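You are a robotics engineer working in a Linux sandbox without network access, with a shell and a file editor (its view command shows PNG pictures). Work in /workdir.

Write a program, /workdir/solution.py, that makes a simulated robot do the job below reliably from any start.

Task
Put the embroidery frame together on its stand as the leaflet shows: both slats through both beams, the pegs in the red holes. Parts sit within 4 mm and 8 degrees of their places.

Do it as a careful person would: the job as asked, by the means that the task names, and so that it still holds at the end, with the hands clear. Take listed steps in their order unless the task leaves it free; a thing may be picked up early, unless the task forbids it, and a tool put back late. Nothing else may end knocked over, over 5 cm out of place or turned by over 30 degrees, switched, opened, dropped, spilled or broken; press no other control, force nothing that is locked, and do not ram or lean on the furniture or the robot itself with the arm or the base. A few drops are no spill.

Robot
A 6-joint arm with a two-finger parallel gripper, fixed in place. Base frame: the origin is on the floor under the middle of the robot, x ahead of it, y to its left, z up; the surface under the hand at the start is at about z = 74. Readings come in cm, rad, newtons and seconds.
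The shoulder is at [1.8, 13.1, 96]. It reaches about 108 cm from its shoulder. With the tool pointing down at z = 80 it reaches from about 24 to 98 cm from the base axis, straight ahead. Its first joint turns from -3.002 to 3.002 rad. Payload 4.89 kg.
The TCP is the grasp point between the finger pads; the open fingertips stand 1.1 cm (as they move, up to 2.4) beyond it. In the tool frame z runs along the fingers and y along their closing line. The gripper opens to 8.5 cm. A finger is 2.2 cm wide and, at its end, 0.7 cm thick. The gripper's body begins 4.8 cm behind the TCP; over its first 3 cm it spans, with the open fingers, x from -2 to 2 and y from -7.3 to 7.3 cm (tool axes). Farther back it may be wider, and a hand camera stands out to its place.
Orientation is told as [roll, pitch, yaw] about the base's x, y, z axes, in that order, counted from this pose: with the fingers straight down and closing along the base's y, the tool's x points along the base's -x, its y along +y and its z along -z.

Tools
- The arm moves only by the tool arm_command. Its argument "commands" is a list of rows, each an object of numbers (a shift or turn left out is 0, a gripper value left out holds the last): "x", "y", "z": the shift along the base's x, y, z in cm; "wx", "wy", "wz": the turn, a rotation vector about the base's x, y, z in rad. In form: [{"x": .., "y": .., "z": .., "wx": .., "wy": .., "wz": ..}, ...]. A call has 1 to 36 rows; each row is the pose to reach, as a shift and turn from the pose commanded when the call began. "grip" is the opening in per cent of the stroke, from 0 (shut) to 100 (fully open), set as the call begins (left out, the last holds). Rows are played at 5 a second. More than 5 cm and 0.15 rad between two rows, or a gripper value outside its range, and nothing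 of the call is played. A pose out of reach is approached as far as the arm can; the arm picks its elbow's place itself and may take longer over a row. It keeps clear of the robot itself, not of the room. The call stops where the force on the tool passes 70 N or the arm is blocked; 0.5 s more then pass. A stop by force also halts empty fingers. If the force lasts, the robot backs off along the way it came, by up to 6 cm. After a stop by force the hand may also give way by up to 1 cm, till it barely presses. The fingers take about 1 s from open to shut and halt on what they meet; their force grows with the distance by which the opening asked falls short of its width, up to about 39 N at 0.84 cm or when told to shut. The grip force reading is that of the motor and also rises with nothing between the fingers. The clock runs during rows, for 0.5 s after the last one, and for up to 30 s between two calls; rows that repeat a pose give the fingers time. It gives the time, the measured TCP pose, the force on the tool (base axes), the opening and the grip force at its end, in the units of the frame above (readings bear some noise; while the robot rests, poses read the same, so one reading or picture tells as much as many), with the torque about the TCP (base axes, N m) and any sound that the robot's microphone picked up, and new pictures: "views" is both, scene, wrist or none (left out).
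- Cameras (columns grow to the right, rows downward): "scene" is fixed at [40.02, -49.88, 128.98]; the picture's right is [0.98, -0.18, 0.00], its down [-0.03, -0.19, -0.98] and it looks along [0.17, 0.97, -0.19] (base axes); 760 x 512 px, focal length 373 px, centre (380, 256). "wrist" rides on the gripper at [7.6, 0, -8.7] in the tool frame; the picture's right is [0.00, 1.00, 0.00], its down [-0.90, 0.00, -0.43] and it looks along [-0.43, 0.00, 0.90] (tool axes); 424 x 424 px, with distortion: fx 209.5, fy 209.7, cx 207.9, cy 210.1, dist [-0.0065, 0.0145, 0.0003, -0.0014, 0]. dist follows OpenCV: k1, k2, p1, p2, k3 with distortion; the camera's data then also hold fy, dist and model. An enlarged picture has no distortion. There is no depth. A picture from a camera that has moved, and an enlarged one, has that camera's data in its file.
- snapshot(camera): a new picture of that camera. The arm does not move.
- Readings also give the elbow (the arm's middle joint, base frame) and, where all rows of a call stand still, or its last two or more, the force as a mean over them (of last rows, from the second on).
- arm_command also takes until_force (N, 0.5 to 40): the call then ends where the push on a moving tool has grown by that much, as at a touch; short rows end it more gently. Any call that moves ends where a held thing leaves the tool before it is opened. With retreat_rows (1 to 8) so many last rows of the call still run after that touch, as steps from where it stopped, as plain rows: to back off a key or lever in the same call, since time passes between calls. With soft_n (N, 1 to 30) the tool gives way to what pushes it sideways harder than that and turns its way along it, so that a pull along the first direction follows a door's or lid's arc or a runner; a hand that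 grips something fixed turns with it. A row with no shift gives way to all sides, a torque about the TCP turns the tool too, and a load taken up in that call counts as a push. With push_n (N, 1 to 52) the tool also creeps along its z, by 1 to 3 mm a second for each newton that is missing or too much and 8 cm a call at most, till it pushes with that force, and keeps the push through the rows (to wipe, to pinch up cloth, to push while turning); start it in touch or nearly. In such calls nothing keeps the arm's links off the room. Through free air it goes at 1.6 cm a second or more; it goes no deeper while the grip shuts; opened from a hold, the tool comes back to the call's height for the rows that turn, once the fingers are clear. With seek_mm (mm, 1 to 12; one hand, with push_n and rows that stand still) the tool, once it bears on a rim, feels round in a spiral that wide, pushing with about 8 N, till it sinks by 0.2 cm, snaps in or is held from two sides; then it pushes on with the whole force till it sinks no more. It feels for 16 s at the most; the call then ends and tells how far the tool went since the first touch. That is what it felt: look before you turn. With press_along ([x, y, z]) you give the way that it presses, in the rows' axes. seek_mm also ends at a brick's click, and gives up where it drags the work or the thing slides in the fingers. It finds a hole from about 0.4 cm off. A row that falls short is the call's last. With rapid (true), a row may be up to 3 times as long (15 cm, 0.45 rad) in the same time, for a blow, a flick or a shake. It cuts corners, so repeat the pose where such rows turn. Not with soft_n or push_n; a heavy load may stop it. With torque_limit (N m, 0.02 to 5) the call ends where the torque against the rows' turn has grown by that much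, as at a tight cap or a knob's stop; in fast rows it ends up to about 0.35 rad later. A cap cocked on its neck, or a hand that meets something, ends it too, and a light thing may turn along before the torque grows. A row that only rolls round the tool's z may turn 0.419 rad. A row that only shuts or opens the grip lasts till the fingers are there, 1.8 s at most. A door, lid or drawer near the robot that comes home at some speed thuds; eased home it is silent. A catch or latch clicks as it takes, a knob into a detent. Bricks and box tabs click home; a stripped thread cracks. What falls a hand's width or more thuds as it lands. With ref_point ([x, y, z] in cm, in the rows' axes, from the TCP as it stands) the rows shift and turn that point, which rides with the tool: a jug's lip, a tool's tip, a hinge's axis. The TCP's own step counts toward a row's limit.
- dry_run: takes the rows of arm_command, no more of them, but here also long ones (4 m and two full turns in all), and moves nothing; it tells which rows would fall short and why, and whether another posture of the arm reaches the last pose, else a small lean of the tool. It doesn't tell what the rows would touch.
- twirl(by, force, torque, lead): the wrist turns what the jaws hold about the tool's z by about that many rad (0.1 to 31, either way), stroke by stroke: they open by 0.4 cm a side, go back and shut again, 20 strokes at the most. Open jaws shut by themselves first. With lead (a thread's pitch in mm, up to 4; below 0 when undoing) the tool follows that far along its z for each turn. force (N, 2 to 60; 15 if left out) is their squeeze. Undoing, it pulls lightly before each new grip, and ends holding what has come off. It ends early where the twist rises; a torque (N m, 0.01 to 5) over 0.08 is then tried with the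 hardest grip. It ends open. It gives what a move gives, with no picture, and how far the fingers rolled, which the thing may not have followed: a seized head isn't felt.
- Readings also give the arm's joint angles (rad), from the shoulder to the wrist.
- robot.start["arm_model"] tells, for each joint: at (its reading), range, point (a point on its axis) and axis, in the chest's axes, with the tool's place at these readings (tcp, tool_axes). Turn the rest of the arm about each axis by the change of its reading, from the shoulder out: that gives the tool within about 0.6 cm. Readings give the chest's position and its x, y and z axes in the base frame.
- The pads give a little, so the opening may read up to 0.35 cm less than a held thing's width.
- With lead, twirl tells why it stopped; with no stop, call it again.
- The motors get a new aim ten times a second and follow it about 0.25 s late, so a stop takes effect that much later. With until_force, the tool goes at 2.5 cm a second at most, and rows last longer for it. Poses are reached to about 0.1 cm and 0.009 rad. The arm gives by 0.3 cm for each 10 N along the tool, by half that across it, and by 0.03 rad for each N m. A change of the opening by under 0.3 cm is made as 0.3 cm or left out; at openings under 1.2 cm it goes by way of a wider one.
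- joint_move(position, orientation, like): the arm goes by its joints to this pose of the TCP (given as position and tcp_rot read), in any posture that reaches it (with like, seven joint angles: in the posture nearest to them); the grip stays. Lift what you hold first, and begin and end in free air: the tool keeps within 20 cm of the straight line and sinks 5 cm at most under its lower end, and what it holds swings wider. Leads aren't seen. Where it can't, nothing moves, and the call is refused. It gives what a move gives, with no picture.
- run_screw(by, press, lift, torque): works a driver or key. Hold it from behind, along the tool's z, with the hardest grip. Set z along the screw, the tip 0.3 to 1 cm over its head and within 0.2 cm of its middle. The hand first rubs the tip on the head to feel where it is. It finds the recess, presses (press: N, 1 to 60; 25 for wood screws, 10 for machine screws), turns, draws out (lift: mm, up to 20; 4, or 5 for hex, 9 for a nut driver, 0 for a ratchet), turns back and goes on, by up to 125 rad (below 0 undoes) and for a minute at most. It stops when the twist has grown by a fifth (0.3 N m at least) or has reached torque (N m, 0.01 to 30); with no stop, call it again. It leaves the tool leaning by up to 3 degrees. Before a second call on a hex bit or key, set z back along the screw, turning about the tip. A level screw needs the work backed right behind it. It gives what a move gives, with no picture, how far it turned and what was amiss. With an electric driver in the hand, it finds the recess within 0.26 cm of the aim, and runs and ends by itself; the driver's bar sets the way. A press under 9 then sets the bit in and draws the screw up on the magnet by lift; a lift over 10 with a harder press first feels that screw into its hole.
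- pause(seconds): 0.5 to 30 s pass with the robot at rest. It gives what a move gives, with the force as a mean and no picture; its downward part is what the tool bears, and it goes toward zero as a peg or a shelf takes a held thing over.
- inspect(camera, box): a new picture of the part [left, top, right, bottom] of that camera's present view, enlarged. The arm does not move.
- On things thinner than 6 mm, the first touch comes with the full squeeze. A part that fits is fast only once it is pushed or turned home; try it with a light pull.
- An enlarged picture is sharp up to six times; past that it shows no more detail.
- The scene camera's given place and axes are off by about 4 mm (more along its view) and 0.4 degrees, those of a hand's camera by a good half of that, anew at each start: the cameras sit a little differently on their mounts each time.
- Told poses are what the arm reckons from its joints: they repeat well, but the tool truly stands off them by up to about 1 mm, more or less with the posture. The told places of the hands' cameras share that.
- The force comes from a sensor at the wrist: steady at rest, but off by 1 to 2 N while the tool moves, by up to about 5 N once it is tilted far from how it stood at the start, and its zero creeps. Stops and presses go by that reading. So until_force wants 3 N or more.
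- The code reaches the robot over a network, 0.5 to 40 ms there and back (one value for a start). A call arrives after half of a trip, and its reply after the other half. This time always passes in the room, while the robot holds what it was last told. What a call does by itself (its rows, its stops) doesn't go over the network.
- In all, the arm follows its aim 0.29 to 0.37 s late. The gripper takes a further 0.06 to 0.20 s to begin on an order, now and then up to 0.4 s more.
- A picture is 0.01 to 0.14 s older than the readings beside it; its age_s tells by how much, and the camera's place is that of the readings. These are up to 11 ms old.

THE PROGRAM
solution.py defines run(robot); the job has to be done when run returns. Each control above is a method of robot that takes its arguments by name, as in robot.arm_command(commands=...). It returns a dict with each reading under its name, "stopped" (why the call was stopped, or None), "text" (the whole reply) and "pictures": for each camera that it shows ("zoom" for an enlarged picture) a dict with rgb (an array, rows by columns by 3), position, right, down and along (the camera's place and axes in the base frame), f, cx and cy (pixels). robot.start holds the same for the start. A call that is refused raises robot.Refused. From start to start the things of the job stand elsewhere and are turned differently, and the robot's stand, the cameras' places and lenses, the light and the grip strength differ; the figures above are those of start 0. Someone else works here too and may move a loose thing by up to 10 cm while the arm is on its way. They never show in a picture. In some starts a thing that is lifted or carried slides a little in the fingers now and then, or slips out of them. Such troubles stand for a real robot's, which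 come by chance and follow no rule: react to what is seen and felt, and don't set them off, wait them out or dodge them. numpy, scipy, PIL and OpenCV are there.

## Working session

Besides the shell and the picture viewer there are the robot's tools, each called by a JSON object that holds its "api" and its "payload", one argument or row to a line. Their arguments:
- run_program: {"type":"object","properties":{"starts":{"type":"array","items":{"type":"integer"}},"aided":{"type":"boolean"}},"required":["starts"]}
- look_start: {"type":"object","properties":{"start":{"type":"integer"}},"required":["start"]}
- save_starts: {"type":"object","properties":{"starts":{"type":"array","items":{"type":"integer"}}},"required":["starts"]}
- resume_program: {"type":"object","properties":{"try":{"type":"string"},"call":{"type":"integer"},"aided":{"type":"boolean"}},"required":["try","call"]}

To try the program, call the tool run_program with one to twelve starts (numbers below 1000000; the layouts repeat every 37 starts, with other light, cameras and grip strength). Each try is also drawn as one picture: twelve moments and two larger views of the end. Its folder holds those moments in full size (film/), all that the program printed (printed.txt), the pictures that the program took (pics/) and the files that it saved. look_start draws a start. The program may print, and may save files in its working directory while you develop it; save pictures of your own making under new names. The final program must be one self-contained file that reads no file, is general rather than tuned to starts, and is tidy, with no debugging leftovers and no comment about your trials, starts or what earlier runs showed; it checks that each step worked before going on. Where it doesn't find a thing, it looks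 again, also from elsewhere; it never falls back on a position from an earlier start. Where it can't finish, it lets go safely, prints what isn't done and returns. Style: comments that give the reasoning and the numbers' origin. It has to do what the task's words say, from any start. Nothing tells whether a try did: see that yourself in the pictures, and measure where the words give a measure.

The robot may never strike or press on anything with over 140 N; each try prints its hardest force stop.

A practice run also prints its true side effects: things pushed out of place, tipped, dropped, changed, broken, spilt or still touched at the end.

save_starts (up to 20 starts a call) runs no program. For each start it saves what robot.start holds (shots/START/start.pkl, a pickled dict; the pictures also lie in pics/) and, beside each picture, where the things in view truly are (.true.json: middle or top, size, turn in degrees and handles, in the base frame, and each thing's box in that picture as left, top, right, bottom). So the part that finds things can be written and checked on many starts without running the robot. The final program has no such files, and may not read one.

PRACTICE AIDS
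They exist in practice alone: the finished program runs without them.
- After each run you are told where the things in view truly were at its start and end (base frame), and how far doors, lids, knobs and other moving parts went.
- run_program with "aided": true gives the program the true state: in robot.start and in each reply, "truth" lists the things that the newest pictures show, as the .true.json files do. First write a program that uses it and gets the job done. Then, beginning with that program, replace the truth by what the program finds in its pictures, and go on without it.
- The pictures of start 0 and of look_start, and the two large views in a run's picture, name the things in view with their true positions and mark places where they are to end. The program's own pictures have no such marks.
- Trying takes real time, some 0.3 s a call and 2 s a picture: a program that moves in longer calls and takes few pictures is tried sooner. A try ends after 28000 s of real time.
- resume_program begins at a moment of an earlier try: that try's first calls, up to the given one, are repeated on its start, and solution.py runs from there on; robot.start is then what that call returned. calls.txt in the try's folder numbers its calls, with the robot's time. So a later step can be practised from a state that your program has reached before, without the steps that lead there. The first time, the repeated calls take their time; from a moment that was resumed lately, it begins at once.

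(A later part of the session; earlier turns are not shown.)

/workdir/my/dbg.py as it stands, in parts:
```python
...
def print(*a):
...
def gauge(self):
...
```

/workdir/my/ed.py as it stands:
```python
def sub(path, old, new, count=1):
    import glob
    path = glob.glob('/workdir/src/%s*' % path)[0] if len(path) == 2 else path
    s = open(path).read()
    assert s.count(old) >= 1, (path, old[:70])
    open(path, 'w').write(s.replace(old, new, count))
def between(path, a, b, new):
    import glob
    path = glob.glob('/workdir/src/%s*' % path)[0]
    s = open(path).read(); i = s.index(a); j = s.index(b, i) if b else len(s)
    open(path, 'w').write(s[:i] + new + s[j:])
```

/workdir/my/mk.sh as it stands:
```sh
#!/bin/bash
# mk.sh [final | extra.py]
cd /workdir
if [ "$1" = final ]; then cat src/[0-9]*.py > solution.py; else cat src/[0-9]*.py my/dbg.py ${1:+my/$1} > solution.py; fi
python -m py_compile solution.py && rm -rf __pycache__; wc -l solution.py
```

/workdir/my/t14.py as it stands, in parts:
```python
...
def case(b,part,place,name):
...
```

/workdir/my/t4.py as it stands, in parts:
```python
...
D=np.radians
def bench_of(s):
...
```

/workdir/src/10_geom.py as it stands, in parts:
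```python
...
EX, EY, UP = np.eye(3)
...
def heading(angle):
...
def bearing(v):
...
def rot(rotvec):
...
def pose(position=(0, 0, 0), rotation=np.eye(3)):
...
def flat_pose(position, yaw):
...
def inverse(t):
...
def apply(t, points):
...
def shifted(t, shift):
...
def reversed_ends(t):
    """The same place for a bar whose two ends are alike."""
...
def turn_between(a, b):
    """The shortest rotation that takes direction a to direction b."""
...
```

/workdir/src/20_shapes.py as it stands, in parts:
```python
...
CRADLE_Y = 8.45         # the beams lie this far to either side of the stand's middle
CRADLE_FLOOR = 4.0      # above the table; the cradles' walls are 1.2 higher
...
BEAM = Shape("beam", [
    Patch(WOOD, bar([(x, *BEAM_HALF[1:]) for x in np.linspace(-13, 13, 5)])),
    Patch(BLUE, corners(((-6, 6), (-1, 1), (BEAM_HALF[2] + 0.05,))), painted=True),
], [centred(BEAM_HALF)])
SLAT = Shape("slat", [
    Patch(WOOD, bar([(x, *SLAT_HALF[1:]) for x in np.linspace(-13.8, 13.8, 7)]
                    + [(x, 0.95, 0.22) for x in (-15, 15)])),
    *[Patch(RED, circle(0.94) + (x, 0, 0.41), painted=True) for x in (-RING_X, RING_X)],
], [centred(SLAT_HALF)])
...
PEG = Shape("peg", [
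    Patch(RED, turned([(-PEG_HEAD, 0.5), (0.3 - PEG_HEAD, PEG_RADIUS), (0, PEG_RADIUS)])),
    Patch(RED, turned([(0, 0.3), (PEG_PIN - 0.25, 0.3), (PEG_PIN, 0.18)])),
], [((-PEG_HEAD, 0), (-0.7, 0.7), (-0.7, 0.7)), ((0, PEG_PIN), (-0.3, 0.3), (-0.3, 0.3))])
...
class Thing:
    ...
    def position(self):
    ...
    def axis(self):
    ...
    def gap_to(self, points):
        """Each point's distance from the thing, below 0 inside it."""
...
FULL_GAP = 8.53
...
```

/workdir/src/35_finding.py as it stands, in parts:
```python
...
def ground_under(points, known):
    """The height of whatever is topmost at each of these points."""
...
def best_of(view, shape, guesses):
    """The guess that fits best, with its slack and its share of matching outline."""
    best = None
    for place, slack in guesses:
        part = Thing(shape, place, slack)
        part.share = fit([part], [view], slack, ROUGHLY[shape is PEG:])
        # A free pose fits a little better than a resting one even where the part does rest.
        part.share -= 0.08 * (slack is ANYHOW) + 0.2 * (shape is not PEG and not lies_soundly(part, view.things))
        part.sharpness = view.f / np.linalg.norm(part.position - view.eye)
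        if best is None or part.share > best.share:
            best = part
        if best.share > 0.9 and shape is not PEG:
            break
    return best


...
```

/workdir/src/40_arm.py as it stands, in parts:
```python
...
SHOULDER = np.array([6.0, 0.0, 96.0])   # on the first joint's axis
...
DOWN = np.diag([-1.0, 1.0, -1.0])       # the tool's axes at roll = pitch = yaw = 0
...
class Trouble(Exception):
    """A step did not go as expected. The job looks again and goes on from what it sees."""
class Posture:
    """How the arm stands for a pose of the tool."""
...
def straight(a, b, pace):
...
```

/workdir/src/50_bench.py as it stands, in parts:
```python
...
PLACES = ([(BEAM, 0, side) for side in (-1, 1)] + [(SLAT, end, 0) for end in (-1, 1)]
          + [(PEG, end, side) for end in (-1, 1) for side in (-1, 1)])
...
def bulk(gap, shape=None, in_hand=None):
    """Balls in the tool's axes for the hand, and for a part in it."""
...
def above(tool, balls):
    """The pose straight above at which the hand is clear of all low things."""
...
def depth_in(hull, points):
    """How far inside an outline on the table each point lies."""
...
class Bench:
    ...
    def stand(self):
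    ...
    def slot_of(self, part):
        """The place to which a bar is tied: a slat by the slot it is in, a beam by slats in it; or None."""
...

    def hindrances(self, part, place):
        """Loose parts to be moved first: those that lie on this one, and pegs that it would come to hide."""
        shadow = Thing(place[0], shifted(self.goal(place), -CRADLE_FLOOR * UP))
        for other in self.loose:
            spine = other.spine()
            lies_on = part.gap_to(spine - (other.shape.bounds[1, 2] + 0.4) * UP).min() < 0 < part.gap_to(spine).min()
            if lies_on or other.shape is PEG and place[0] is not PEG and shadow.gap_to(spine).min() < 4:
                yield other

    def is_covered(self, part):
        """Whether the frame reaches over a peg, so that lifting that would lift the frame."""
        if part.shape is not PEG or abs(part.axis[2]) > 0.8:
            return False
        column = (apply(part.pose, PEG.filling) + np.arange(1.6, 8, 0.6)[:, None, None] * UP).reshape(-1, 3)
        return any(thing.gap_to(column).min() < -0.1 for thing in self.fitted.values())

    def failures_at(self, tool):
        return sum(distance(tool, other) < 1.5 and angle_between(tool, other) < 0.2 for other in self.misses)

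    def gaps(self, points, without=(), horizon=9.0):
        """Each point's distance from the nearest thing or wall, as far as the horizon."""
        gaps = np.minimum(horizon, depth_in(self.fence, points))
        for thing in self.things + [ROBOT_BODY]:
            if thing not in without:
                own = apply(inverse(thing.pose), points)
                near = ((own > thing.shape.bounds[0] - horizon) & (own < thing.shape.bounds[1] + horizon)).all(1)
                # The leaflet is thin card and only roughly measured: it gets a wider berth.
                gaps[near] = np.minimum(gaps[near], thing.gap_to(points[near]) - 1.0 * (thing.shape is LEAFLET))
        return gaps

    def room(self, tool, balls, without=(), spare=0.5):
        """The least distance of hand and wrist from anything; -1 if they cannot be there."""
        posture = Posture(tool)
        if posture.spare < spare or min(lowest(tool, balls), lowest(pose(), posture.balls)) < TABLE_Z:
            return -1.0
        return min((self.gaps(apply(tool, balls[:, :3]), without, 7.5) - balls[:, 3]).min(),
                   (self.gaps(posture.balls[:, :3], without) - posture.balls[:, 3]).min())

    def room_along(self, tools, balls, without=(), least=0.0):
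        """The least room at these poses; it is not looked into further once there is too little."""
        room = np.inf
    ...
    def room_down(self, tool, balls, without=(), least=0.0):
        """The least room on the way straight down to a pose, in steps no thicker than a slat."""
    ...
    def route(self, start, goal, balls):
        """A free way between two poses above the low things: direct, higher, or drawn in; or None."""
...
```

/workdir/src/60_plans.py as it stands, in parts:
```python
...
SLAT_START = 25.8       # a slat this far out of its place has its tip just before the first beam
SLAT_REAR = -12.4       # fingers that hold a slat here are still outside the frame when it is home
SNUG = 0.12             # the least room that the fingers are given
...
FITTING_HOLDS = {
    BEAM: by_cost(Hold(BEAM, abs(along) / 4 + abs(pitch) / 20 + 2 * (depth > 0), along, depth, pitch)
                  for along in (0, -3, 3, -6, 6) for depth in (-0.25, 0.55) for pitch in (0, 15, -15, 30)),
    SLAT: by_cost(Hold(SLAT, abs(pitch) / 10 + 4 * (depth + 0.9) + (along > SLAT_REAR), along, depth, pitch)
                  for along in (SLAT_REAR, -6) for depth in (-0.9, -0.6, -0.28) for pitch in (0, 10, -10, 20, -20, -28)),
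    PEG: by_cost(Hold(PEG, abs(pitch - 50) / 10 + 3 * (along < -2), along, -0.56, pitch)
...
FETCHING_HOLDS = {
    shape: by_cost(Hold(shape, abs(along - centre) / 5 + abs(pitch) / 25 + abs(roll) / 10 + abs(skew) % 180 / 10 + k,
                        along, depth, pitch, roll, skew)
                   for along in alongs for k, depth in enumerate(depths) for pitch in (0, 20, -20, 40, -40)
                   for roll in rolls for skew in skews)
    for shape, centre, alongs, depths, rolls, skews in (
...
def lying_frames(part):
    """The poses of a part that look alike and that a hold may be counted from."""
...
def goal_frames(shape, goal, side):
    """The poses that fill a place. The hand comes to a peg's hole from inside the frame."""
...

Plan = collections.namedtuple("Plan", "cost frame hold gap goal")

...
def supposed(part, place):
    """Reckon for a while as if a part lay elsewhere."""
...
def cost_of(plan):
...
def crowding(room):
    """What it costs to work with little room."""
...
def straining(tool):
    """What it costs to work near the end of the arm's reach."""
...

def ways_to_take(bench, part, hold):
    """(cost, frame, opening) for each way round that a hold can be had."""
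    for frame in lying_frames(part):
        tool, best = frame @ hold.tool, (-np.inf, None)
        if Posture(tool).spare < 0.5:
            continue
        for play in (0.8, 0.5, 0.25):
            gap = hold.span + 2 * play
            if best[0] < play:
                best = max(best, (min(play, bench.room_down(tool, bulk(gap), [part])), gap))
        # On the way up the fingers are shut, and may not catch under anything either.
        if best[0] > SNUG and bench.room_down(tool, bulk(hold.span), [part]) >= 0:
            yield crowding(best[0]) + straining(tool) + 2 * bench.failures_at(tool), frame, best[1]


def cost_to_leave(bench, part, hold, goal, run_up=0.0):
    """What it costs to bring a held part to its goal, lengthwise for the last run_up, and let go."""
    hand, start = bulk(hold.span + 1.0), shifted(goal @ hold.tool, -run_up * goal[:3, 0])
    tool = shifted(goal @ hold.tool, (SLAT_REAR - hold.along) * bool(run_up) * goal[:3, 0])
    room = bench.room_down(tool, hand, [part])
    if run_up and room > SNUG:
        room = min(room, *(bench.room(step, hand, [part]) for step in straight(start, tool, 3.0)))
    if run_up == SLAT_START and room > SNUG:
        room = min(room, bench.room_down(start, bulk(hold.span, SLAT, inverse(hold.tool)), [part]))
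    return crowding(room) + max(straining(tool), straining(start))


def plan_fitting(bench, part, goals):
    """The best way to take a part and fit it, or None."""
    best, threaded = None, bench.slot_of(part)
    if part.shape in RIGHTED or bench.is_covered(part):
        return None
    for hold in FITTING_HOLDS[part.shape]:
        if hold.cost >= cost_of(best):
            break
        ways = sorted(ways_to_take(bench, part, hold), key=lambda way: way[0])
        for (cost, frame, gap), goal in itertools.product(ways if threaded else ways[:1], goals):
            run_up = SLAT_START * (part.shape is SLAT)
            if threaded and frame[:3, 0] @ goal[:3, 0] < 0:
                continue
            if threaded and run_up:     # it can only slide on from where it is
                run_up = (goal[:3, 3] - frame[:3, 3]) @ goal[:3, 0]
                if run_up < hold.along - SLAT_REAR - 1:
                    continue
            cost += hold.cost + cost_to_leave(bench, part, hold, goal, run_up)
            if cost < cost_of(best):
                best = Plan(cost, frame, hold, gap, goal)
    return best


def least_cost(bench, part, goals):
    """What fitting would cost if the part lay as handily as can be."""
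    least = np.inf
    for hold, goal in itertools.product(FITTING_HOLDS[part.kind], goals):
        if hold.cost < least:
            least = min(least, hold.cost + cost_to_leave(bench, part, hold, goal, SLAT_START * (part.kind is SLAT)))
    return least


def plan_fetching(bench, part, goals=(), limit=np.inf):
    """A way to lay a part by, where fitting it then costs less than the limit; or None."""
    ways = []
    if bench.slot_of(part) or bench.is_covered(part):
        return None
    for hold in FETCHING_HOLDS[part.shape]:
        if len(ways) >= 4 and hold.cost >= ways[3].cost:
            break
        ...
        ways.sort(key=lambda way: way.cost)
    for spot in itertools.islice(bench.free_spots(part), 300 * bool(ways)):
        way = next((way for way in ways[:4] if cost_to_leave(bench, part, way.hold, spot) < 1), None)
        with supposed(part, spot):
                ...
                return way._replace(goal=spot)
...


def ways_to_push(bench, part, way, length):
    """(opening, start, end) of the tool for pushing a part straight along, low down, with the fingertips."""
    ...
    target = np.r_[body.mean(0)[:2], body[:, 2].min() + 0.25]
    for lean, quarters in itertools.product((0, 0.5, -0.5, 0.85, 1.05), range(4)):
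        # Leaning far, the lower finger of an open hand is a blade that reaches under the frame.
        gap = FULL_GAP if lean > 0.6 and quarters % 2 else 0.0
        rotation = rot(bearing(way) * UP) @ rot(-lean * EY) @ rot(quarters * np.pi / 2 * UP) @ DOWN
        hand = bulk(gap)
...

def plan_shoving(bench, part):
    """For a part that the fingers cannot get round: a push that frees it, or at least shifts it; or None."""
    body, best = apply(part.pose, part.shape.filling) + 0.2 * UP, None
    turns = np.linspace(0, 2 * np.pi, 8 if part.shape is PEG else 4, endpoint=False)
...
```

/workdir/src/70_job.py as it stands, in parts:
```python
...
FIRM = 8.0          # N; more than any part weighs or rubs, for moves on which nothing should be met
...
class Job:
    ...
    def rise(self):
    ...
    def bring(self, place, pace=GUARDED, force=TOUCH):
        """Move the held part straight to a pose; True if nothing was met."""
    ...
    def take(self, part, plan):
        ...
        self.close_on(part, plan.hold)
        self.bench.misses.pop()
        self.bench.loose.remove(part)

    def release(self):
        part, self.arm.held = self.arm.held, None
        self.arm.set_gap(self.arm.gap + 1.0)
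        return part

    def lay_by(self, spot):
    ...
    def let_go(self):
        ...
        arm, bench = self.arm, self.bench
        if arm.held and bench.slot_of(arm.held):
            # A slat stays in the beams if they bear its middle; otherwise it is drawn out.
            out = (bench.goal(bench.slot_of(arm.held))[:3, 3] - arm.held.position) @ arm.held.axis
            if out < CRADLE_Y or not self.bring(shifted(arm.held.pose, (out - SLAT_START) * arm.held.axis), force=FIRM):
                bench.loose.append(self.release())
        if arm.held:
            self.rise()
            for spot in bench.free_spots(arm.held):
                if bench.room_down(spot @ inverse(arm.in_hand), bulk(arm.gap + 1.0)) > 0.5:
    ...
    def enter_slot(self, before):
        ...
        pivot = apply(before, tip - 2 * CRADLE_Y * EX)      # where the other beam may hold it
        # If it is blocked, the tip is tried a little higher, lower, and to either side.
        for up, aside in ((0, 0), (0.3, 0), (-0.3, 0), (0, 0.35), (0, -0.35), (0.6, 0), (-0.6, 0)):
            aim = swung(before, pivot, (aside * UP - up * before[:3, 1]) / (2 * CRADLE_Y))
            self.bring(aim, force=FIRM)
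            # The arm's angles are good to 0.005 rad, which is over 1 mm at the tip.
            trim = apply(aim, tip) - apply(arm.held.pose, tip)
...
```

```bash
cd /workdir/my && cat > slips.py <<'E'
import sys,glob,re,numpy as np
num=r'\[ *(\S+) +(\S+) +(\S+?) *\]'
for f in sorted(sum((glob.glob(f'/workdir/runs/{r}*/dbg.txt') for r in sys.argv[1:]),[])):
    L=open(f).read().split('\n'); seen=[]
    for i,l in enumerate(L):
        if 'found' in l[:10]: seen+=[(m[0],np.array(list(map(float,m[1:])))) for m in re.findall(r'(peg|slat|beam) '+num,l)]
        m=re.search(r'the (\w+) slipped',l)
        if m:
            c=L[i-1]; p=np.array(eval(re.search(r'\[[^\]]*\]',c)[0])); w=c.split()[2].split('<')[:2]
            row=re.search(r'row (\d+)',c); new=[]
            for k in L[i:]:
                if k.startswith('== take'): break
                if 'found' in k[:10]:
                    for q in re.findall(r'(peg|slat|beam) '+num+r'[^q]*q(\S{4})',k):
                        v=np.array(list(map(float,q[1:4])))
                        if q[0]==m[1] and float(q[4])>.6 and all(np.linalg.norm(v-s[1])>1.5 for s in seen if s[0]==m[1]): new.append(v)
            d=min((np.linalg.norm((v-p)[:2]) for v in new),default=-1)
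            print(f.split('/')[-2],m[1],'<'.join(w),c.split()[3],row and row[1],p.round(0),'moved %.0f'%d)
E
python slips.py 019 020 021 022 023
```

```text
019_start2 slat travel<thread_slat r29 7 [69. 32. 87.] moved 13
019_start27 peg travel<set_peg r36 36 [48. 61. 89.] moved 3
019_start27 peg travel<set_peg r24 9 [52. 75. 89.] moved 13
019_start27 peg travel<set_peg r27 15 [42. 66. 89.] moved 6
019_start29 slat rise<travel r20 8 [72. 31. 81.] moved 16
019_start29 peg rise<travel r23 23 [49. 70. 87.] moved 1
019_start3 beam rise<travel r23 11 [37. 57. 83.] moved -1
019_start3 beam rise<travel r23 11 [37. 57. 83.] moved -1
019_start3 beam rise<travel r23 23 [37. 57. 88.] moved -1
019_start36 peg travel<set_peg r26 5 [22. 54. 89.] moved -1
019_start7 beam rise<travel r23 7 [54. 78. 81.] moved -1
020_start10 peg travel<set_peg r25 19 [57. 58. 89.] moved 6
020_start15 slat travel<thread_slat r31 22 [82. 31. 87.] moved 13
020_start18 peg travel<lay_by r36 21 [26. 85. 87.] moved 7
020_start2 beam rise<travel r23 20 [45. 69. 87.] moved -1
020_start4 peg travel<set_peg r36 17 [50. 61. 89.] moved 11
020_start5 beam rise<travel r23 13 [40. 71. 84.] moved -1
020_start5 peg rise<travel r23 9 [43. 73. 81.] moved 0
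020_start7 peg travel<lay_by r32 17 [56. 71. 87.] moved 4
020_start7 slat travel<lay_by r12 6 [75. 56. 88.] moved 19
021_start26 beam rise<travel r23 9 [43. 58. 82.] moved -1
021_start30 peg travel<set_peg r36 12 [20. 68. 89.] moved 9
021_start30 peg travel<set_peg r30 11 [30. 54. 88.] moved 10
021_start30 peg travel<set_peg r36 14 [47. 67. 88.] moved 5
021_start33 peg travel<set_peg r31 6 [42. 58. 87.] moved 7
021_start33 peg rise<travel r23 9 [49. 59. 81.] moved -1
021_start33 peg bring<lay_by r21 16 [24. 82. 80.] moved 1
021_start33 peg travel<set_peg r36 23 [49. 70. 88.] moved 11
022_start2 peg travel<lay_by r26 6 [26. 91. 87.] moved 1
022_start44 peg rise<travel r23 19 [62. 73. 86.] moved -1
022_start44 peg bring<lay_by r21 11 [52. 70. 82.] moved 1
022_start44 slat bring<lay_by r9 5 [76. 44. 87.] moved 15
022_start58 peg travel<lay_by r11 11 [37. 73. 87.] moved 1
022_start95 peg rise<travel r23 21 [27. 71. 86.] moved 7
023_start47 slat travel<thread_slat r28 10 [87. 28. 87.] moved 9
023_start50 slat travel<thread_slat r18 7 [67. 52. 87.] moved 21
023_start53 slat travel<thread_slat r28 10 [79. 40. 87.] moved 8
023_start54 slat travel<thread_slat r18 10 [58. 59. 87.] moved 21
023_start54 slat rise<travel r22 9 [84. 37. 81.] moved -1
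023_start54 peg travel<set_peg r33 8 [30. 51. 88.] moved 2
```

```bash
cd /workdir && cp -r src my/src_023 && cat > /tmp/e1.py <<'E'
import sys; sys.path.insert(0,'my')
from ed import *
between('50','    def hindrances(','    def failures_at(','''    def hindrances(self, part, place):
        """Loose parts to be moved first: those that lie on this one, and those that it would come to cover."""
        shadow = Thing(place[0], shifted(self.goal(place), -CRADLE_FLOOR * UP))
        for other in self.loose:
            spine = other.spine()
            lies_on = part.gap_to(spine - (other.shape.bounds[1, 2] + 0.4) * UP).min() < 0 < part.gap_to(spine).min()
            lies_below = place[0] is not PEG and shadow.gap_to(spine).min() < (4 if other.shape is PEG else 2)
            if other is not part and (lies_on or lies_below):
                yield other

    def is_covered(self, part):
        """Whether the frame reaches over a part, so that lifting that would lift the frame."""
        rises = np.arange(2 * part.shape.bounds[1, 2] + 0.2, 8, 0.6)
        column = (apply(part.pose, part.shape.filling) + rises[:, None, None] * UP).reshape(-1, 3)
        return abs(part.axis[2]) < 0.8 and any(thing.gap_to(column).min() < -0.1 for thing in self.fitted.values())

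    def levelled(self, part):
        """The pose of a part once it is raised to lie level: true in its slot, or just clear of the ground."""
        place = self.slot_of(part)
        if place:
            goal = self.goal(place)
            along = goal[:3, 0] * np.sign(goal[:3, 0] @ part.axis)
            middle = goal[:3, 3] + ((part.position - goal[:3, 3]) @ along) * along
        else:
            along, ground = heading(bearing(part.axis)), ground_under(part.spine(), self.fixtures).max()
            middle = np.r_[part.position[:2], ground + part.shape.bounds[1, 2] + 0.25]
        return pose(middle, turn_between(part.axis, along) @ part.pose[:3, :3])

    def slides(self, part, lengths):
        """(direction, length) of the level shifts that a part has room for, the shortest first."""
        body, threaded = apply(part.pose, part.shape.filling) + 0.2 * UP, self.slot_of(part)
        around = [part] + [self.fitted[place] for place in PLACES[:2] if threaded and place in self.fitted]
        turns = np.linspace(0, 2 * np.pi, 2 if threaded else 8 if part.shape is PEG else 4, endpoint=False)
        for length, turn in itertools.product(lengths, turns):
            way = heading(bearing(part.axis) + turn)
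            swept = (body + np.linspace(0.5, length, 8)[:, None, None] * way).reshape(-1, 3)
            if self.gaps(swept, around).min() > -0.1:
                yield way, length

''')
sub('60','"cost frame hold gap goal"','"cost frame hold gap way_out goal"')
between('60','def ways_to_take(','def cost_to_leave(','''def ways_out(bench, part):
    """Lists of motions after which a part can be lifted: one under the frame is levelled and drawn out."""
    if not bench.is_covered(part):
        return [[]]
    level, found = bench.levelled(part), {}
    raising = level @ inverse(part.pose)
    with supposed(part, level):
        for way, length in bench.slides(part, (2.5, 4, 7, 10, 14, 18, 23, 28)):
            with supposed(part, shifted(level, (length - 1.0) * way)):
                if not bench.is_covered(part):
                    found.setdefault(tuple(way), [raising, shifted(raising, length * way)])
    return list(found.values())


def ways_to_take(bench, part, hold, exits=([],)):
    """A plan, as yet without a goal, for each way round that a hold can be had and one of the exits followed."""
    for frame in lying_frames(part):
        tool, shut, (room, gap) = frame @ hold.tool, bulk(hold.span), (-np.inf, None)
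        if Posture(tool).spare < 0.5:
            continue
        for play in (0.8, 0.5, 0.25):
            opening = hold.span + 2 * play
            if room < play:
                room, gap = max((room, gap), (min(play, bench.room_down(tool, bulk(opening), [part])), opening))
        # On the way out and up the fingers are shut, and may not catch on anything either.
        for motions in exits if room > SNUG else ():
            stops = [tool] + [motion @ tool for motion in motions]
            path = [step for a, b in zip(stops, stops[1:]) for step in straight(a, b, 0.8)]
            if min(bench.room_along(path, shut, [part]), bench.room_down(stops[-1], shut, [part])) >= 0:
                cost = hold.cost + crowding(room) + straining(tool) + 2 * bench.failures_at(tool)
                yield Plan(cost, frame, hold, gap, [motion @ frame for motion in motions], None)
                break


''')
between('60','def plan_fitting(','def least_cost(','''def plan_fitting(bench, part, goals):
    """The best way to take a part and fit it, or None."""
    best, threaded = None, bench.slot_of(part)
    exits = [[bench.levelled(part) @ inverse(part.pose)] * (part.shape is SLAT)] if threaded else ways_out(bench, part)
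    for hold in FITTING_HOLDS.get(part.shape, []) if exits else []:
        if hold.cost >= cost_of(best):
            break
        ways = sorted(ways_to_take(bench, part, hold, exits), key=cost_of)
        for way, goal in itertools.product(ways if threaded else ways[:1], goals):
            run_up = SLAT_START * (part.shape is SLAT)
            if threaded and way.frame[:3, 0] @ goal[:3, 0] < 0:
                continue
            if threaded and run_up:     # it can only slide on from where it is
                run_up = (goal[:3, 3] - way.frame[:3, 3]) @ goal[:3, 0]
                if run_up < hold.along - SLAT_REAR - 1:
                    continue
            cost = way.cost + cost_to_leave(bench, part, hold, goal, run_up)
            if cost < cost_of(best):
                best = way._replace(cost=cost, goal=goal)
    return best


''')
between('60','    ways = []\n    if bench.slot_of(part) or','    for spot in itertools.islice','''    ways, exits = [], [] if part.shape is BEAM and bench.slot_of(part) else ways_out(bench, part)
    for hold in FETCHING_HOLDS[part.shape] if exits else []:
        if len(ways) >= 4 and hold.cost >= ways[3].cost:
            break
        ways = sorted(ways + list(ways_to_take(bench, part, hold, exits)), key=cost_of)
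''')
between('60','    body, best = apply(part.pose, part.shape.filling) + 0.2',None,'''    best = None
    for way, length in bench.slides(part, () if bench.slot_of(part) else (1.2, 2.2, 3.5, 6, 10)):
        if depth_in(bench.table, part.spine() + length * way).min() > 4:
            push = next(ways_to_push(bench, part, way, length), None)
            best = push or best
            with supposed(part, shifted(part.pose, (length - 0.7) * way)):
                if push and not bench.is_covered(part) and any(
                        any(ways_to_take(bench, part, hold)) for hold in FETCHING_HOLDS[part.shape][:60]):
                    return push
    return best


''')
sub('70','''        self.bench.misses.pop()
        self.bench.loose.remove(part)
''','''        self.bench.loose.remove(part)
        for place in plan.way_out:
            if not self.bring(place, force=FIRM):
                raise Trouble(f"the {part.shape.name} is caught in the frame")
            self.gauge()
        self.bench.misses.pop()
''')
between('70','        if arm.held and bench.slot_of(arm.held):','        if arm.held:\n            self.rise()','''        if arm.held and bench.slot_of(arm.held):
            # A slat stays in the beams if they bear its middle; otherwise it is drawn out.
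            out = (arm.held.position - bench.stand.position) @ arm.held.axis
            if abs(out) > CRADLE_Y:
                self.bring(shifted(arm.held.pose, (np.sign(out) * SLAT_START - out) * arm.held.axis), force=FIRM)
        if arm.held and (bench.slot_of(arm.held) or bench.is_covered(arm.held)):
            bench.loose.append(self.release())
''')
sub('70','''            self.bring(aim, force=FIRM)
            # The arm's angles''','''            if not self.bring(aim, force=FIRM):
                break       # to go on would shift the stand
            # The arm's angles''')
E
python /tmp/e1.py && my/mk.sh && tail -5 src/60_plans.py | cat -A | tail -4
```

```text
2043 solution.py
                    return push$
    return best$
$
$
```

```bash
cd /workdir && grep -H "enter_slot.*TOUCH" runs/0{19,20,21,22,23}*/dbg.txt | grep -v start55 | sed 's/runs.//; s/.dbg.txt://; s/<thread_slat//' | cut -c1-150 | head -30; cd my; timeout 500 python t4.py 0 2 5 11 21 35
```

```text
019_start12 #74 t176 bring<enter_slot r12 [85.9, 19.04, 81.08] gap 2.60 F[0.0, 0.1, -0.3] stopped in row 7: TOUCH
019_start12 #106 t241 bring<enter_slot r12 [42.82, 81.92, 80.89] gap 2.60 F[0.1, 0.0, -0.4] stopped in row 7: TOUCH
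019_start16 #75 t167 bring<enter_slot r12 [84.33, 16.3, 80.88] gap 2.61 F[0.2, 0.0, -0.5] stopped in row 7: TOUCH
019_start16 #107 t229 bring<enter_slot r12 [41.95, 79.96, 80.98] gap 2.61 F[-1.0, 0.6, -0.4] stopped in row 7: TOUCH
019_start29 #126 t286 bring<enter_slot r12 [64.04, 68.34, 81.5] gap 2.60 F[-0.1, -0.3, -0.3] stopped in row 8: TOUCH
019_start29 #131 t292 bring<enter_slot r12 [64.07, 68.3, 81.52] gap 2.60 F[-1.1, 0.5, 0.7] stopped in row 8: TOUCH
019_start34 #112 t251 bring<enter_slot r12 [78.3, 25.06, 81.23] gap 2.60 F[-0.1, -1.0, -0.4] stopped in row 7: TOUCH
019_start36 #77 t176 bring<enter_slot r12 [65.77, 10.69, 81.24] gap 2.61 F[-0.3, -0.2, -0.2] stopped in row 7: TOUCH
019_start36 #109 t240 bring<enter_slot r12 [23.16, 73.77, 81.23] gap 2.61 F[-0.1, -0.4, -0.3] stopped in row 7: TOUCH
020_start11 #86 t200 bring<enter_slot r12 [73.0, 14.05, 81.15] gap 2.61 F[0.5, 0.2, -0.4] stopped in row 7: TOUCH
020_start15 #138 t304 bring<enter_slot r12 [73.91, 17.34, 81.1] gap 2.60 F[0.4, -0.2, 0.1] stopped in row 7: TOUCH
020_start15 #201 t434 bring<enter_slot r12 [86.06, 27.45, 81.57] gap 2.60 F[0.4, -0.4, -0.6] stopped in row 7: TOUCH
020_start7 #216 t465 bring<enter_slot r12 [44.79, 82.46, 81.35] gap 2.61 F[-0.8, 0.5, -0.4] stopped in row 7: TOUCH
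021_start19 #85 t195 bring<enter_slot r12 [80.95, 18.24, 81.09] gap 2.59 F[0.0, -0.3, -0.3] stopped in row 7: TOUCH
021_start19 #119 t269 bring<enter_slot r12 [40.12, 82.52, 80.94] gap 2.59 F[0.0, 0.4, -0.1] stopped in row 7: TOUCH
021_start21 #115 t280 bring<enter_slot r12 [24.73, 78.88, 81.07] gap 2.59 F[0.0, -0.6, -0.8] stopped in row 7: TOUCH
021_start26 #145 t339 bring<enter_slot r12 [38.7, 69.89, 80.93] gap 2.59 F[0.2, 0.7, -0.7] stopped in row 7: TOUCH
021_start30 #85 t201 bring<enter_slot r12 [74.13, 17.07, 80.9] gap 2.60 F[-0.8, 0.2, -0.9] stopped in row 6: TOUCH
021_start32 #112 t247 bring<enter_slot r12 [85.86, 32.21, 80.79] gap 2.61 F[0.7, -1.0, 0.4] stopped in row 7: TOUCH
021_start33 #135 t314 bring<enter_slot r12 [39.82, 77.82, 81.8] gap 2.61 F[0.0, 0.2, -0.1] stopped in row 7: TOUCH
022_start2 #85 t194 bring<enter_slot r12 [82.01, 29.29, 80.93] gap 2.60 F[0.2, -0.6, 0.3] stopped in row 7: TOUCH
022_start2 #94 t212 bring<enter_slot r12 [67.84, 40.77, 80.99] gap 2.60 F[-1.3, 0.0, 1.2] stopped in row 12: TOUCH
022_start2 #99 t218 bring<enter_slot r12 [68.69, 39.95, 80.71] gap 2.60 F[1.0, -0.9, -0.6] stopped in row 7: TOUCH
022_start39 #112 t267 bring<enter_slot r12 [34.15, 88.6, 81.39] gap 2.60 F[-0.4, -0.1, -1.3] stopped in row 7: TOUCH
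022_start40 #98 t245 bring<enter_slot r12 [77.87, 0.88, 81.17] gap 2.59 F[0.1, -0.4, -0.2] stopped in row 7: TOUCH
022_start41 #83 t198 bring<enter_slot r12 [24.13, 60.38, 81.1] gap 2.60 F[0.7, 0.4, 0.7] stopped in row 6: TOUCH
022_start42 #83 t196 bring<enter_slot r12 [81.29, 24.81, 81.04] gap 2.60 F[-0.4, 0.1, -0.4] stopped in row 7: TOUCH
022_start45 #114 t270 bring<enter_slot r12 [26.92, 72.86, 81.02] gap 2.61 F[1.4, -0.3, -0.9] stopped in row 7: TOUCH
022_start95 #86 t213 bring<enter_slot r12 [72.57, 19.73, 81.05] gap 2.59 F[-0.2, -1.8, -0.6] stopped in row 6: TOUCH
023_start46 #146 t334 bring<enter_slot r12 [29.68, 77.94, 80.88] gap 2.61 F[-0.9, -0.8, -0.5] stopped in row 7: TOUCH
0 15s b0.0 | b0.8 | s1.4 | s1.4 | P FETCH c0.0 a-2 z[ 0.  0. -1.] g3.0 | P FETCH c2.5 a-2 z[ 0.  0. -1.] g4.2 | P FETCH c1.4 a-2 z[-0.3  0.  -0.9] g3.0 | P FETCH c2.0 a-2 z[ 0.   0.1 -1. ] g3.0
2 20s b2.3 | b0.0 | s1.4 | s[c3.6 a-12 z[-0.3  0.  -0.9] g4.2] | p1.1 | p1.1 | P FETCH c1.2 a-2 z[-0.3  0.  -0.9] g3.0 | P FETCH c0.0 a-2 z[ 0.  0. -1.] g3.0
5 15s b1.0 | b0.0 | s1.4 | s2.5 | p1.1 | p1.1 | P FETCH c0.0 a-2 z[ 0.  0. -1.] g3.0 | P FETCH c1.8 a-0 z[ 0.3  0.  -0.9] g3.0
11 13s b0.0 | b0.0 | s1.4 | s1.4 | p1.1 | p2.0 | P FETCH c0.0 a-2 z[ 0.  0. -1.] g3.0 | P FETCH c0.0 a-2 z[ 0.  0. -1.] g3.0
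21 13s b0.0 | b0.8 | s1.4 | s1.4 | p1.1 | p1.1 | p2.0 | P FETCH c0.0 a-2 z[ 0.  0. -1.] g3.0
35 9s b0.0 | b0.0 | s1.4 | s1.4 | p1.1 | p1.1 | P FETCH c2.1 a-0 z[-0.6  0.  -0.8] g3.0 | none
```

```bash
cd /workdir && cat > /tmp/e2.py <<'E'
import sys; sys.path.insert(0,'my')
from ed import *
sub('70','''        # If it is blocked, the tip is tried a little higher, lower, and to either side.
        for up, aside in ((0, 0), (0.3, 0), (-0.3, 0), (0, 0.35), (0, -0.35), (0.6, 0), (-0.6, 0)):''','''        # The slot's middle is 1 mm above that of a slat that rests in it. If the tip is
        # blocked there, it is tried a little higher, lower, and to either side.
        for up, aside in ((0.1, 0), (0.35, 0), (-0.2, 0), (0.1, 0.35), (0.1, -0.35), (0.65, 0), (-0.5, 0)):''')
E
python /tmp/e2.py; cd my; cat > t17.py <<'E'
# offline: ways out for covered bars
import sys; sys.argv=sys.argv[:1]+['-1']
exec(open('t14.py').read().split('b=bench_of(2)')[0])
def hd(p):
    t=p.hold.tool; return 'c%.1f a%.0f z%s g%.1f'%(p.cost,p.hold.along,np.round(t[:3,2],1),p.gap)+''.join(' ->%s'%np.round((w-p.frame)[:3,3]@b.stand.pose[:3,:3],1) for w in p.way_out)
b=bench_of(11)
if b.stand.axis@(b.stand.position-SHOULDER)<0: b.stand.pose=reversed_ends(b.stand.pose)
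b.loose=[]
for pl in PLACES[:3]: b.fitted[pl]=Thing(pl[0],b.goal(pl))
slat=Thing(SLAT,pose()); b.loose=[slat]
for x,y,z,a,t in ((0,0,2.4,90,0),(0,8,2.4,90,0),(0,18,1.6,90,-5),(2,-18,1.6,75,5),(0,0,2.4,0,0),(-3,3,2.4,10,0),(0,13.2,0.4,0,0),(-10,14,0.4,5,0),(0,8.45,7.5,0,0),(8.1,-23.2,3.3,90,9.5),(8.1,23.2,3.3,90,-9.5),(8.1,-15,5.4,90,1),(8.1,3,5.55,90,0),(8.1,-1,5.55,90,0),(-8,-25,0.4,90,0)):
    slat.pose=b.stand.pose@flat_pose((x,y,z),D(a))@pose(rotation=rot(-D(t)*EY)); print(b.is_covered(slat),b.slot_of(slat) is not None,end=' '); case(b,slat,PLACES[3],str((x,y,a)))
E
timeout 550 python t17.py
```

```text
True False (0, 0, 90) fit c4.0 a-12 z[ 0.3  0.  -0.9] g4.2 ->[0.  0.  0.2] ->[ 0.  28.   0.2] 3s
True False (0, 8, 90) fit c2.2 a-12 z[ 0.  0. -1.] g4.2 ->[0.  0.  0.2] ->[-0.  18.   0.2] 2s
True False (0, 18, 90) fit c2.8 a-12 z[ 0.2  0.  -1. ] g4.2 ->[0. 0. 1.] ->[ 0. 10.  1.] 1s
True False (2, -18, 75) fit c2.4 a-6 z[ 0.  0. -1.] g4.2 ->[0. 0. 1.] ->[-2.6 -9.7  1. ] 1s
True False (0, 0, 0) fit c4.7 a-12 z[ 0.  0. -1.] g4.2 ->[0.  0.  0.2] ->[10.   0.   0.2] 3s
True False (-3, 3, 10) NOTHING 10s
True False (0, 13.2, 0) NOTHING 5s
True False (-10, 14, 5) fetch c5.7 a12 z[ 0.3  0.  -0.9] g4.2 ->[-0.   0.   0.2] ->[-0.3  4.   0.2] w2.6 4s
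False False (0, 8.45, 0) fit c3.2 a-12 z[ 0.  0. -1.] g4.2 2s
True True (8.1, -23.2, 90) fit c1.4 a-12 z[ 0.  0. -1.] g4.2 ->[0.  0.  2.2] 1s
True True (8.1, 23.2, 90) fit c2.4 a-6 z[ 0.  0. -1.] g4.2 ->[-0.  -0.   2.2] 1s
True True (8.1, -15, 90) fit c1.4 a-12 z[ 0.  0. -1.] g4.2 ->[0.  0.  0.1] 0s
True True (8.1, 3, 90) fit c1.4 a-12 z[ 0.  0. -1.] g4.2 ->[-0. -0.  0.] 0s
True True (8.1, -1, 90) fit c1.4 a-12 z[ 0.  0. -1.] g4.2 ->[-0. -0.  0.] 1s
True False (-8, -25, 90) fit c3.9 a-6 z[ 0.  0. -1.] g4.2 ->[-0.  -0.   2.2] ->[ 4.  -0.   2.2] 0s
```

```bash
cd /workdir/my; timeout 560 python t14.py
```

```text
beams shove gap0 z[ 0.  0. -1.] from [-15.   18.5   2.7] by [ 1.7 -0.2  0. ] 6s
beams shove gap0 z[ 0.  0. -1.] from [-12.   22.9   2.7] by [ 1.7 -0.2  0. ] 8s
(0, 0, 0) fetch c2.1 a-2 z[ 0.  0. -1.] g3.0 w1.4 7s
(0, 0, 90) fetch c2.1 a-2 z[ 0.  0. -1.] g3.0 w1.4 7s
(8.1, 0, 90) shove gap9 z[ 0.9  0.  -0.5] from [ 7.8 -0.3  7.1] by [2.7 0.  0. ] 20s
(-8.1, 1, 90) shove gap9 z[-0.9 -0.  -0.5] from [-7.8  0.7  7.1] by [-2.7 -0.   0. ] 20s
(8.1, 0, 0) shove gap9 z[ 0.8 -0.  -0.7] from [ 7.1 -0.   6.6] by [4. 0. 0.] 22s
(6, 2, 45) fetch c6.8 a-2 z[ 0.  -0.1 -1. ] g3.1 w1.4 13s
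(0, 8.45, 0) shove gap9 z[ 0.  -0.9 -0.5] from [-0.3 10.2  7.1] by [-0.  -3.2  0. ] 18s
(0, -8.45, 0) shove gap9 z[ 0.  -0.9 -0.5] from [-0.3 -6.7  7.1] by [-0.  -3.2  0. ] 18s
(0, 8.45, 90) shove gap9 z[ 0.  -0.8 -0.7] from [0.  9.4 6.6] by [-0.  -2.7  0. ] 22s
(0, 6.3, 0) shove gap9 z[ 0.   0.9 -0.5] from [-0.3  6.   7.1] by [-0.  4.  0.] 17s
(0, 10.6, 0) shove gap9 z[ 0.  -0.9 -0.5] from [-0.3 10.9  7.1] by [ 0. -4.  0.] 16s
(12, 0, 90) fetch c3.8 a-2 z[ 0.   0.1 -1. ] g1.9 w1.4 8s
(12, 5.1, 0) NOTHING 13s
(10.4, 8.4, 90) NOTHING 15s
(0, 12.25, 0) fetch c5.3 a-1 z[ 0.  0. -1.] g5.6 w4.6 7s
(8.1, 13, 0) fetch c4.8 a-1 z[ 0.  -0.3 -0.9] g6.2 w4.6 5s
(8.1, 13.5, 90) NOTHING 11s
(15.55, 0, 90) fetch c5.4 a-1 z[ 0.  0. -1.] g5.6 w4.6 8s
(4, 5, 30) fit c8.5 a-2 z[ 0.6  0.  -0.8] g1.9 0s
```

```bash
cd /workdir && cat > /tmp/e3.py <<'E'
import sys; sys.path.insert(0,'my')
from ed import *
sub('60','for lean, quarters in itertools.product((0, 0.5, -0.5, 0.85, 1.05), range(4)):','for roll, lean, quarters in itertools.product((0, 0.35, -0.35), (0, 0.5, -0.5, 0.85, 1.05), range(4)):')
sub('60','rot(bearing(way) * UP) @ rot(-lean * EY) @ rot(quarters','rot(bearing(way) * UP) @ rot(roll * EX) @ rot(-lean * EY) @ rot(quarters')
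E
python /tmp/e3.py; cd my; sed -e 's/^for x,y,z,a,t in .*/for x,y,z,a,t in ((0,13.2,0.4,0,0),(3,12.9,0.4,0,0),(16.3,0,0.4,90,0)):/' t17.py > t17b.py; sed -e 's/^for x,y,z,a in .*/for x,y,z,a in ((12,5.1,2,0),(10.4,8.4,2,90),(8.1,13.9,0,90),(8.1,13.9,0,-90),(12.5,0,2,0)):/; /^case(b,B/d' t14.py > t14b.py; (timeout 560 python t17b.py > /tmp/a.txt &  timeout 560 python t14b.py; wait; cat /tmp/a.txt)
```

```text
(12, 5.1, 0) NOTHING 26s
(10.4, 8.4, 90) NOTHING 24s
(8.1, 13.9, 90) NOTHING 24s
(8.1, 13.9, -90) fit c3.3 a-2 z[ 0.8  0.  -0.6] g3.0 1s
(12.5, 0, 0) fetch c2.3 a-0 z[ 0.  0. -1.] g3.0 w1.4 6s
True False (0, 13.2, 0) shove gap0 z[-0.5 -0.3 -0.8] from [-15.9  13.6   3. ] by [1.7 0.  0. ] 8s
True False (3, 12.9, 0) shove gap0 z[ 0.  0. -1.] from [19.7 12.9  2.7] by [-2.7 -0.   0. ] 12s
False False (16.3, 0, 90) shove gap0 z[ 0.  -0.8 -0.7] from [16.3 17.   2.7] by [ 0.  -6.5  0. ] 13s
```

```bash
cd /workdir && cat > /tmp/e4.py <<'E'
import sys; sys.path.insert(0,'my')
from ed import *
between('60','    for roll, lean, quarters in','        while part.gap_to(apply(touch','''    for aside, lean, quarters in itertools.product((0, 1, -1), (0, 0.5, -0.5, 0.85, 1.05), range(4)):
        # Leaning far, the lower finger of an open hand is a blade that reaches under the frame.
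        gap = FULL_GAP if lean > 0.6 and quarters % 2 else 0.0
        hand, rotation = bulk(gap), rot(-lean * EY) @ rot(quarters * np.pi / 2 * UP) @ DOWN
        heights = hand[:, :3] @ rotation[2]
        edge = hand[heights < heights.min() + 0.1, :3].mean(0)
        # Along a wall, the hand keeps a little to the other side and leans that way.
        rotation = rot(bearing(way) * UP) @ rot(-0.25 * aside * EX) @ rotation
        touch = pose(target + aside * 0.7 * np.cross(UP, way) + abs(aside) * 0.25 * UP - rotation @ edge, rotation)
''')
E
python /tmp/e4.py; cd my; (timeout 560 python t17b.py > /tmp/a.txt &  timeout 560 python t14b.py; wait; cat /tmp/a.txt)
```

```text
(12, 5.1, 0) shove gap0 z[-0.   0.2 -1. ] from [16.2  3.8  4.9] by [-4. -0.  0.] 25s
(10.4, 8.4, 90) NOTHING 26s
(8.1, 13.9, 90) shove gap9 z[-0.8 -0.2 -0.6] from [ 7.5 15.4  4.7] by [-2.7 -0.   0. ] 24s
(8.1, 13.9, -90) fit c3.3 a-2 z[ 0.8  0.  -0.6] g3.0 1s
(12.5, 0, 0) fetch c2.3 a-0 z[ 0.  0. -1.] g3.0 w1.4 5s
True False (0, 13.2, 0) shove gap0 z[-0.5 -0.2 -0.9] from [-15.7  14.6   3.1] by [1.7 0.  0. ] 9s
True False (3, 12.9, 0) shove gap0 z[ 0.  0. -1.] from [19.7 12.9  2.7] by [-2.7 -0.   0. ] 12s
False False (16.3, 0, 90) shove gap0 z[-0.2 -0.  -1. ] from [17.6 16.7  2.9] by [  0.  -10.5   0. ] 15s
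```

```bash
cd /workdir/my; cat > t18.py <<'E'
# offline: how near the table's edge are carried parts taken?
import sys; rng=range(*map(int,sys.argv[1:])); sys.argv=sys.argv[:1]+['-1']
exec(open('t4.py').read().split('for s in map')[0])
for s in rng:
    b=bench_of(s); out=[]
    for place in PLACES[:6]:
        shape,end,side=place; goal=b.goal(place); goals=goal_frames(shape,goal,side)
        c=[p for p in b.loose if p.shape is shape]
        if not c: continue
        pl=[plan_fitting(b,p,goals) for p in c]; k=int(np.argmin([p.cost if p else 1e9 for p in pl])); part=c[k]; p=pl[k]
        b.loose.remove(part)
        if p:
            ih=inverse(p.hold.tool); load=bulk(p.hold.span,shape,ih); g=shifted(p.goal,-SLAT_START*(shape is SLAT)*p.goal[:3,0])
            path=b.route(above(p.frame@p.hold.tool,load),above(g@p.hold.tool,load),load)
            d=depth_in(b.table,np.array([(t@ih)[:3,3] for t in path])); out.append('%s %.0f/%.0f/%.0f n%d'%(shape.name[0],d[0],d.min(),d[-1],len(path)))
        part.pose=goal; b.fitted[place]=part
    print(s,' | '.join(out),flush=True)
E
(timeout 570 python t18.py 0 18 > /tmp/a.txt & timeout 570 python t18.py 18 37; wait; cat /tmp/a.txt)
```

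```text
18 b 22/18/18 n27 | b 16/16/18 n6 | s 13/10/10 n19 | s 18/9/26 n30 | p 1/1/10 n23 | p 11/10/10 n37
19 b 16/16/18 n25 | b 12/12/18 n6 | s 6/6/10 n17 | s 14/14/26 n18 | p -5/-5/10 n31 | p 1/1/10 n31
20 b 15/15/18 n4 | b 17/17/18 n27 | s 11/6/26 n27 | s 21/10/10 n16
21 b 16/16/18 n51 | b 22/18/18 n26 | s 14/10/10 n16 | s 18/13/26 n23 | p 24/10/10 n39 | p 25/10/10 n25
22 b 13/13/18 n28 | b 15/15/18 n7 | s 18/10/10 n15 | s 24/15/26 n25 | p 27/10/10 n25 | p 7/7/10 n31
23 b 6/6/18 n14 | b 17/17/18 n36 | s 13/10/10 n19 | s 21/21/26 n18 | p 16/10/10 n30
24 b 24/17/17 n28 | b 19/17/17 n5 | s 15/9/9 n17 | s 21/11/25 n28 | p 3/3/9 n31
25 b 16/16/18 n53 | b 18/18/18 n3 | s 16/10/10 n16 | s 24/24/26 n17 | p 7/7/10 n28 | p 24/10/10 n18
26 b 28/18/18 n27 | b 20/18/18 n26 | s 18/10/10 n17 | s 26/26/26 n17 | p 21/10/10 n30 | p 5/5/10 n21
27 b 11/11/18 n51 | b 12/12/18 n6 | s 22/10/10 n41 | p 10/10/10 n24 | p 2/2/10 n49
28 b 18/18/18 n30 | b 22/18/18 n36 | s 2/2/26 n17 | s 9/9/10 n19 | p 10/10/26 n29 | p 19/19/26 n24
29 b 4/4/18 n15 | b 28/18/18 n6 | s 5/-4/10 n27 | s 16/16/26 n16 | p 16/10/10 n25 | p 14/10/10 n21
30 b 18/18/18 n26 | b 21/18/18 n5 | s 14/2/10 n25 | s 23/14/26 n25 | p 12/10/10 n36 | p 7/7/10 n29
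31 b 25/18/18 n26 | b 21/18/18 n6 | s 15/2/10 n26 | s 26/26/26 n15 | p 20/10/10 n28 | p 7/7/10 n31
32 b 16/16/18 n7 | b 18/18/18 n5 | s 15/10/10 n16 | s 20/14/26 n24 | p 15/10/10 n42 | p -0/-0/10 n23
33 b 26/18/18 n25 | b 16/16/18 n51 | s 12/1/10 n25 | s 23/23/26 n16 | p 11/10/10 n30
34 b 15/15/17 n7 | b 22/17/17 n25 | s 14/9/9 n16 | s 19/13/26 n27 | p 3/3/9 n31 | p 11/9/9 n48
35 b 27/18/18 n4 | b 22/18/18 n10 | s 10/10/26 n17 | s 14/2/10 n25 | p 9/9/26 n46 | p 12/12/26 n28
36 b 22/17/17 n26 | b 18/17/17 n9 | s 23/9/9 n15 | s 28/17/25 n26 | p 15/9/9 n50 | p 9/9/9 n28
0 b 1/1/18 n42 | b 17/17/18 n3 | s 13/3/10 n24 | s 24/24/26 n15 | p 17/10/10 n29
1 b 22/18/18 n49 | b 8/8/18 n21 | s 17/5/10 n23 | s 24/17/26 n23 | p 25/10/10 n40 | p 6/6/10 n19
2 b 14/14/18 n26 | b 18/18/18 n3 | s 2/-6/10 n28 | s 13/13/26 n18 | p 3/3/10 n21 | p 17/10/10 n46
3 b 16/16/18 n27 | b 19/18/18 n28 | s 10/10/10 n15 | s 15/10/26 n25 | p 23/10/10 n31 | p 17/10/10 n31
4 b 21/18/18 n7 | b 20/18/18 n23 | s 15/15/26 n16 | s 21/10/10 n19 | p 7/7/26 n30
5 b 19/18/18 n26 | b 17/17/18 n4 | s 7/7/10 n17 | s 15/15/26 n18 | p 20/10/10 n44 | p 19/10/10 n42
6 b 25/18/18 n27 | b 22/18/18 n4 | s 14/10/10 n16 | s 20/13/26 n25 | p 12/10/10 n26 | p 7/7/10 n40
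7 b 15/15/18 n26 | b 27/18/18 n6 | p 5/5/10 n30
8 b 16/16/18 n27 | b 21/18/18 n6 | s 4/-4/10 n27 | s 13/13/26 n27 | p 22/10/10 n29
9 b 16/16/18 n6 | b 23/18/18 n10 | s 2/2/26 n17 | s 7/7/10 n17 | p 6/6/26 n24 | p 23/23/26 n26
10 b 12/12/18 n7 | b 15/15/18 n6 | s 23/4/10 n27 | s 26/17/26 n27 | p -4/-4/10 n24 | p -8/-8/10 n21
11 b 21/18/18 n26 | b 19/18/18 n6 | s 1/-5/10 n24 | s 12/12/26 n18 | p 12/10/10 n44 | p 17/10/10 n44
12 b 24/18/18 n26 | b 16/16/18 n27 | s 6/-5/10 n28 | s 17/17/26 n18 | p 15/10/10 n30 | p 5/5/10 n52
13 b 11/11/17 n27 | b 24/17/17 n7 | s 6/-4/9 n27 | s 17/17/25 n17 | p 6/6/9 n30
14 b 15/15/18 n26 | b 24/18/18 n7 | s 7/-2/10 n27 | s 18/18/26 n16 | p 8/8/10 n33
15 b 14/14/18 n7 | b 18/18/18 n6 | s 25/2/10 n31 | s 23/22/26 n16 | p 10/10/10 n22 | p 18/10/10 n34
16 b 25/18/18 n26 | b 26/18/18 n7 | s 21/4/10 n27 | s 26/24/26 n16 | p 9/9/10 n23
17 b 16/16/18 n8 | b 21/18/18 n15 | s 25/5/10 n28 | s 21/19/26 n17 | p 7/7/10 n31 | p 19/10/10 n23
```

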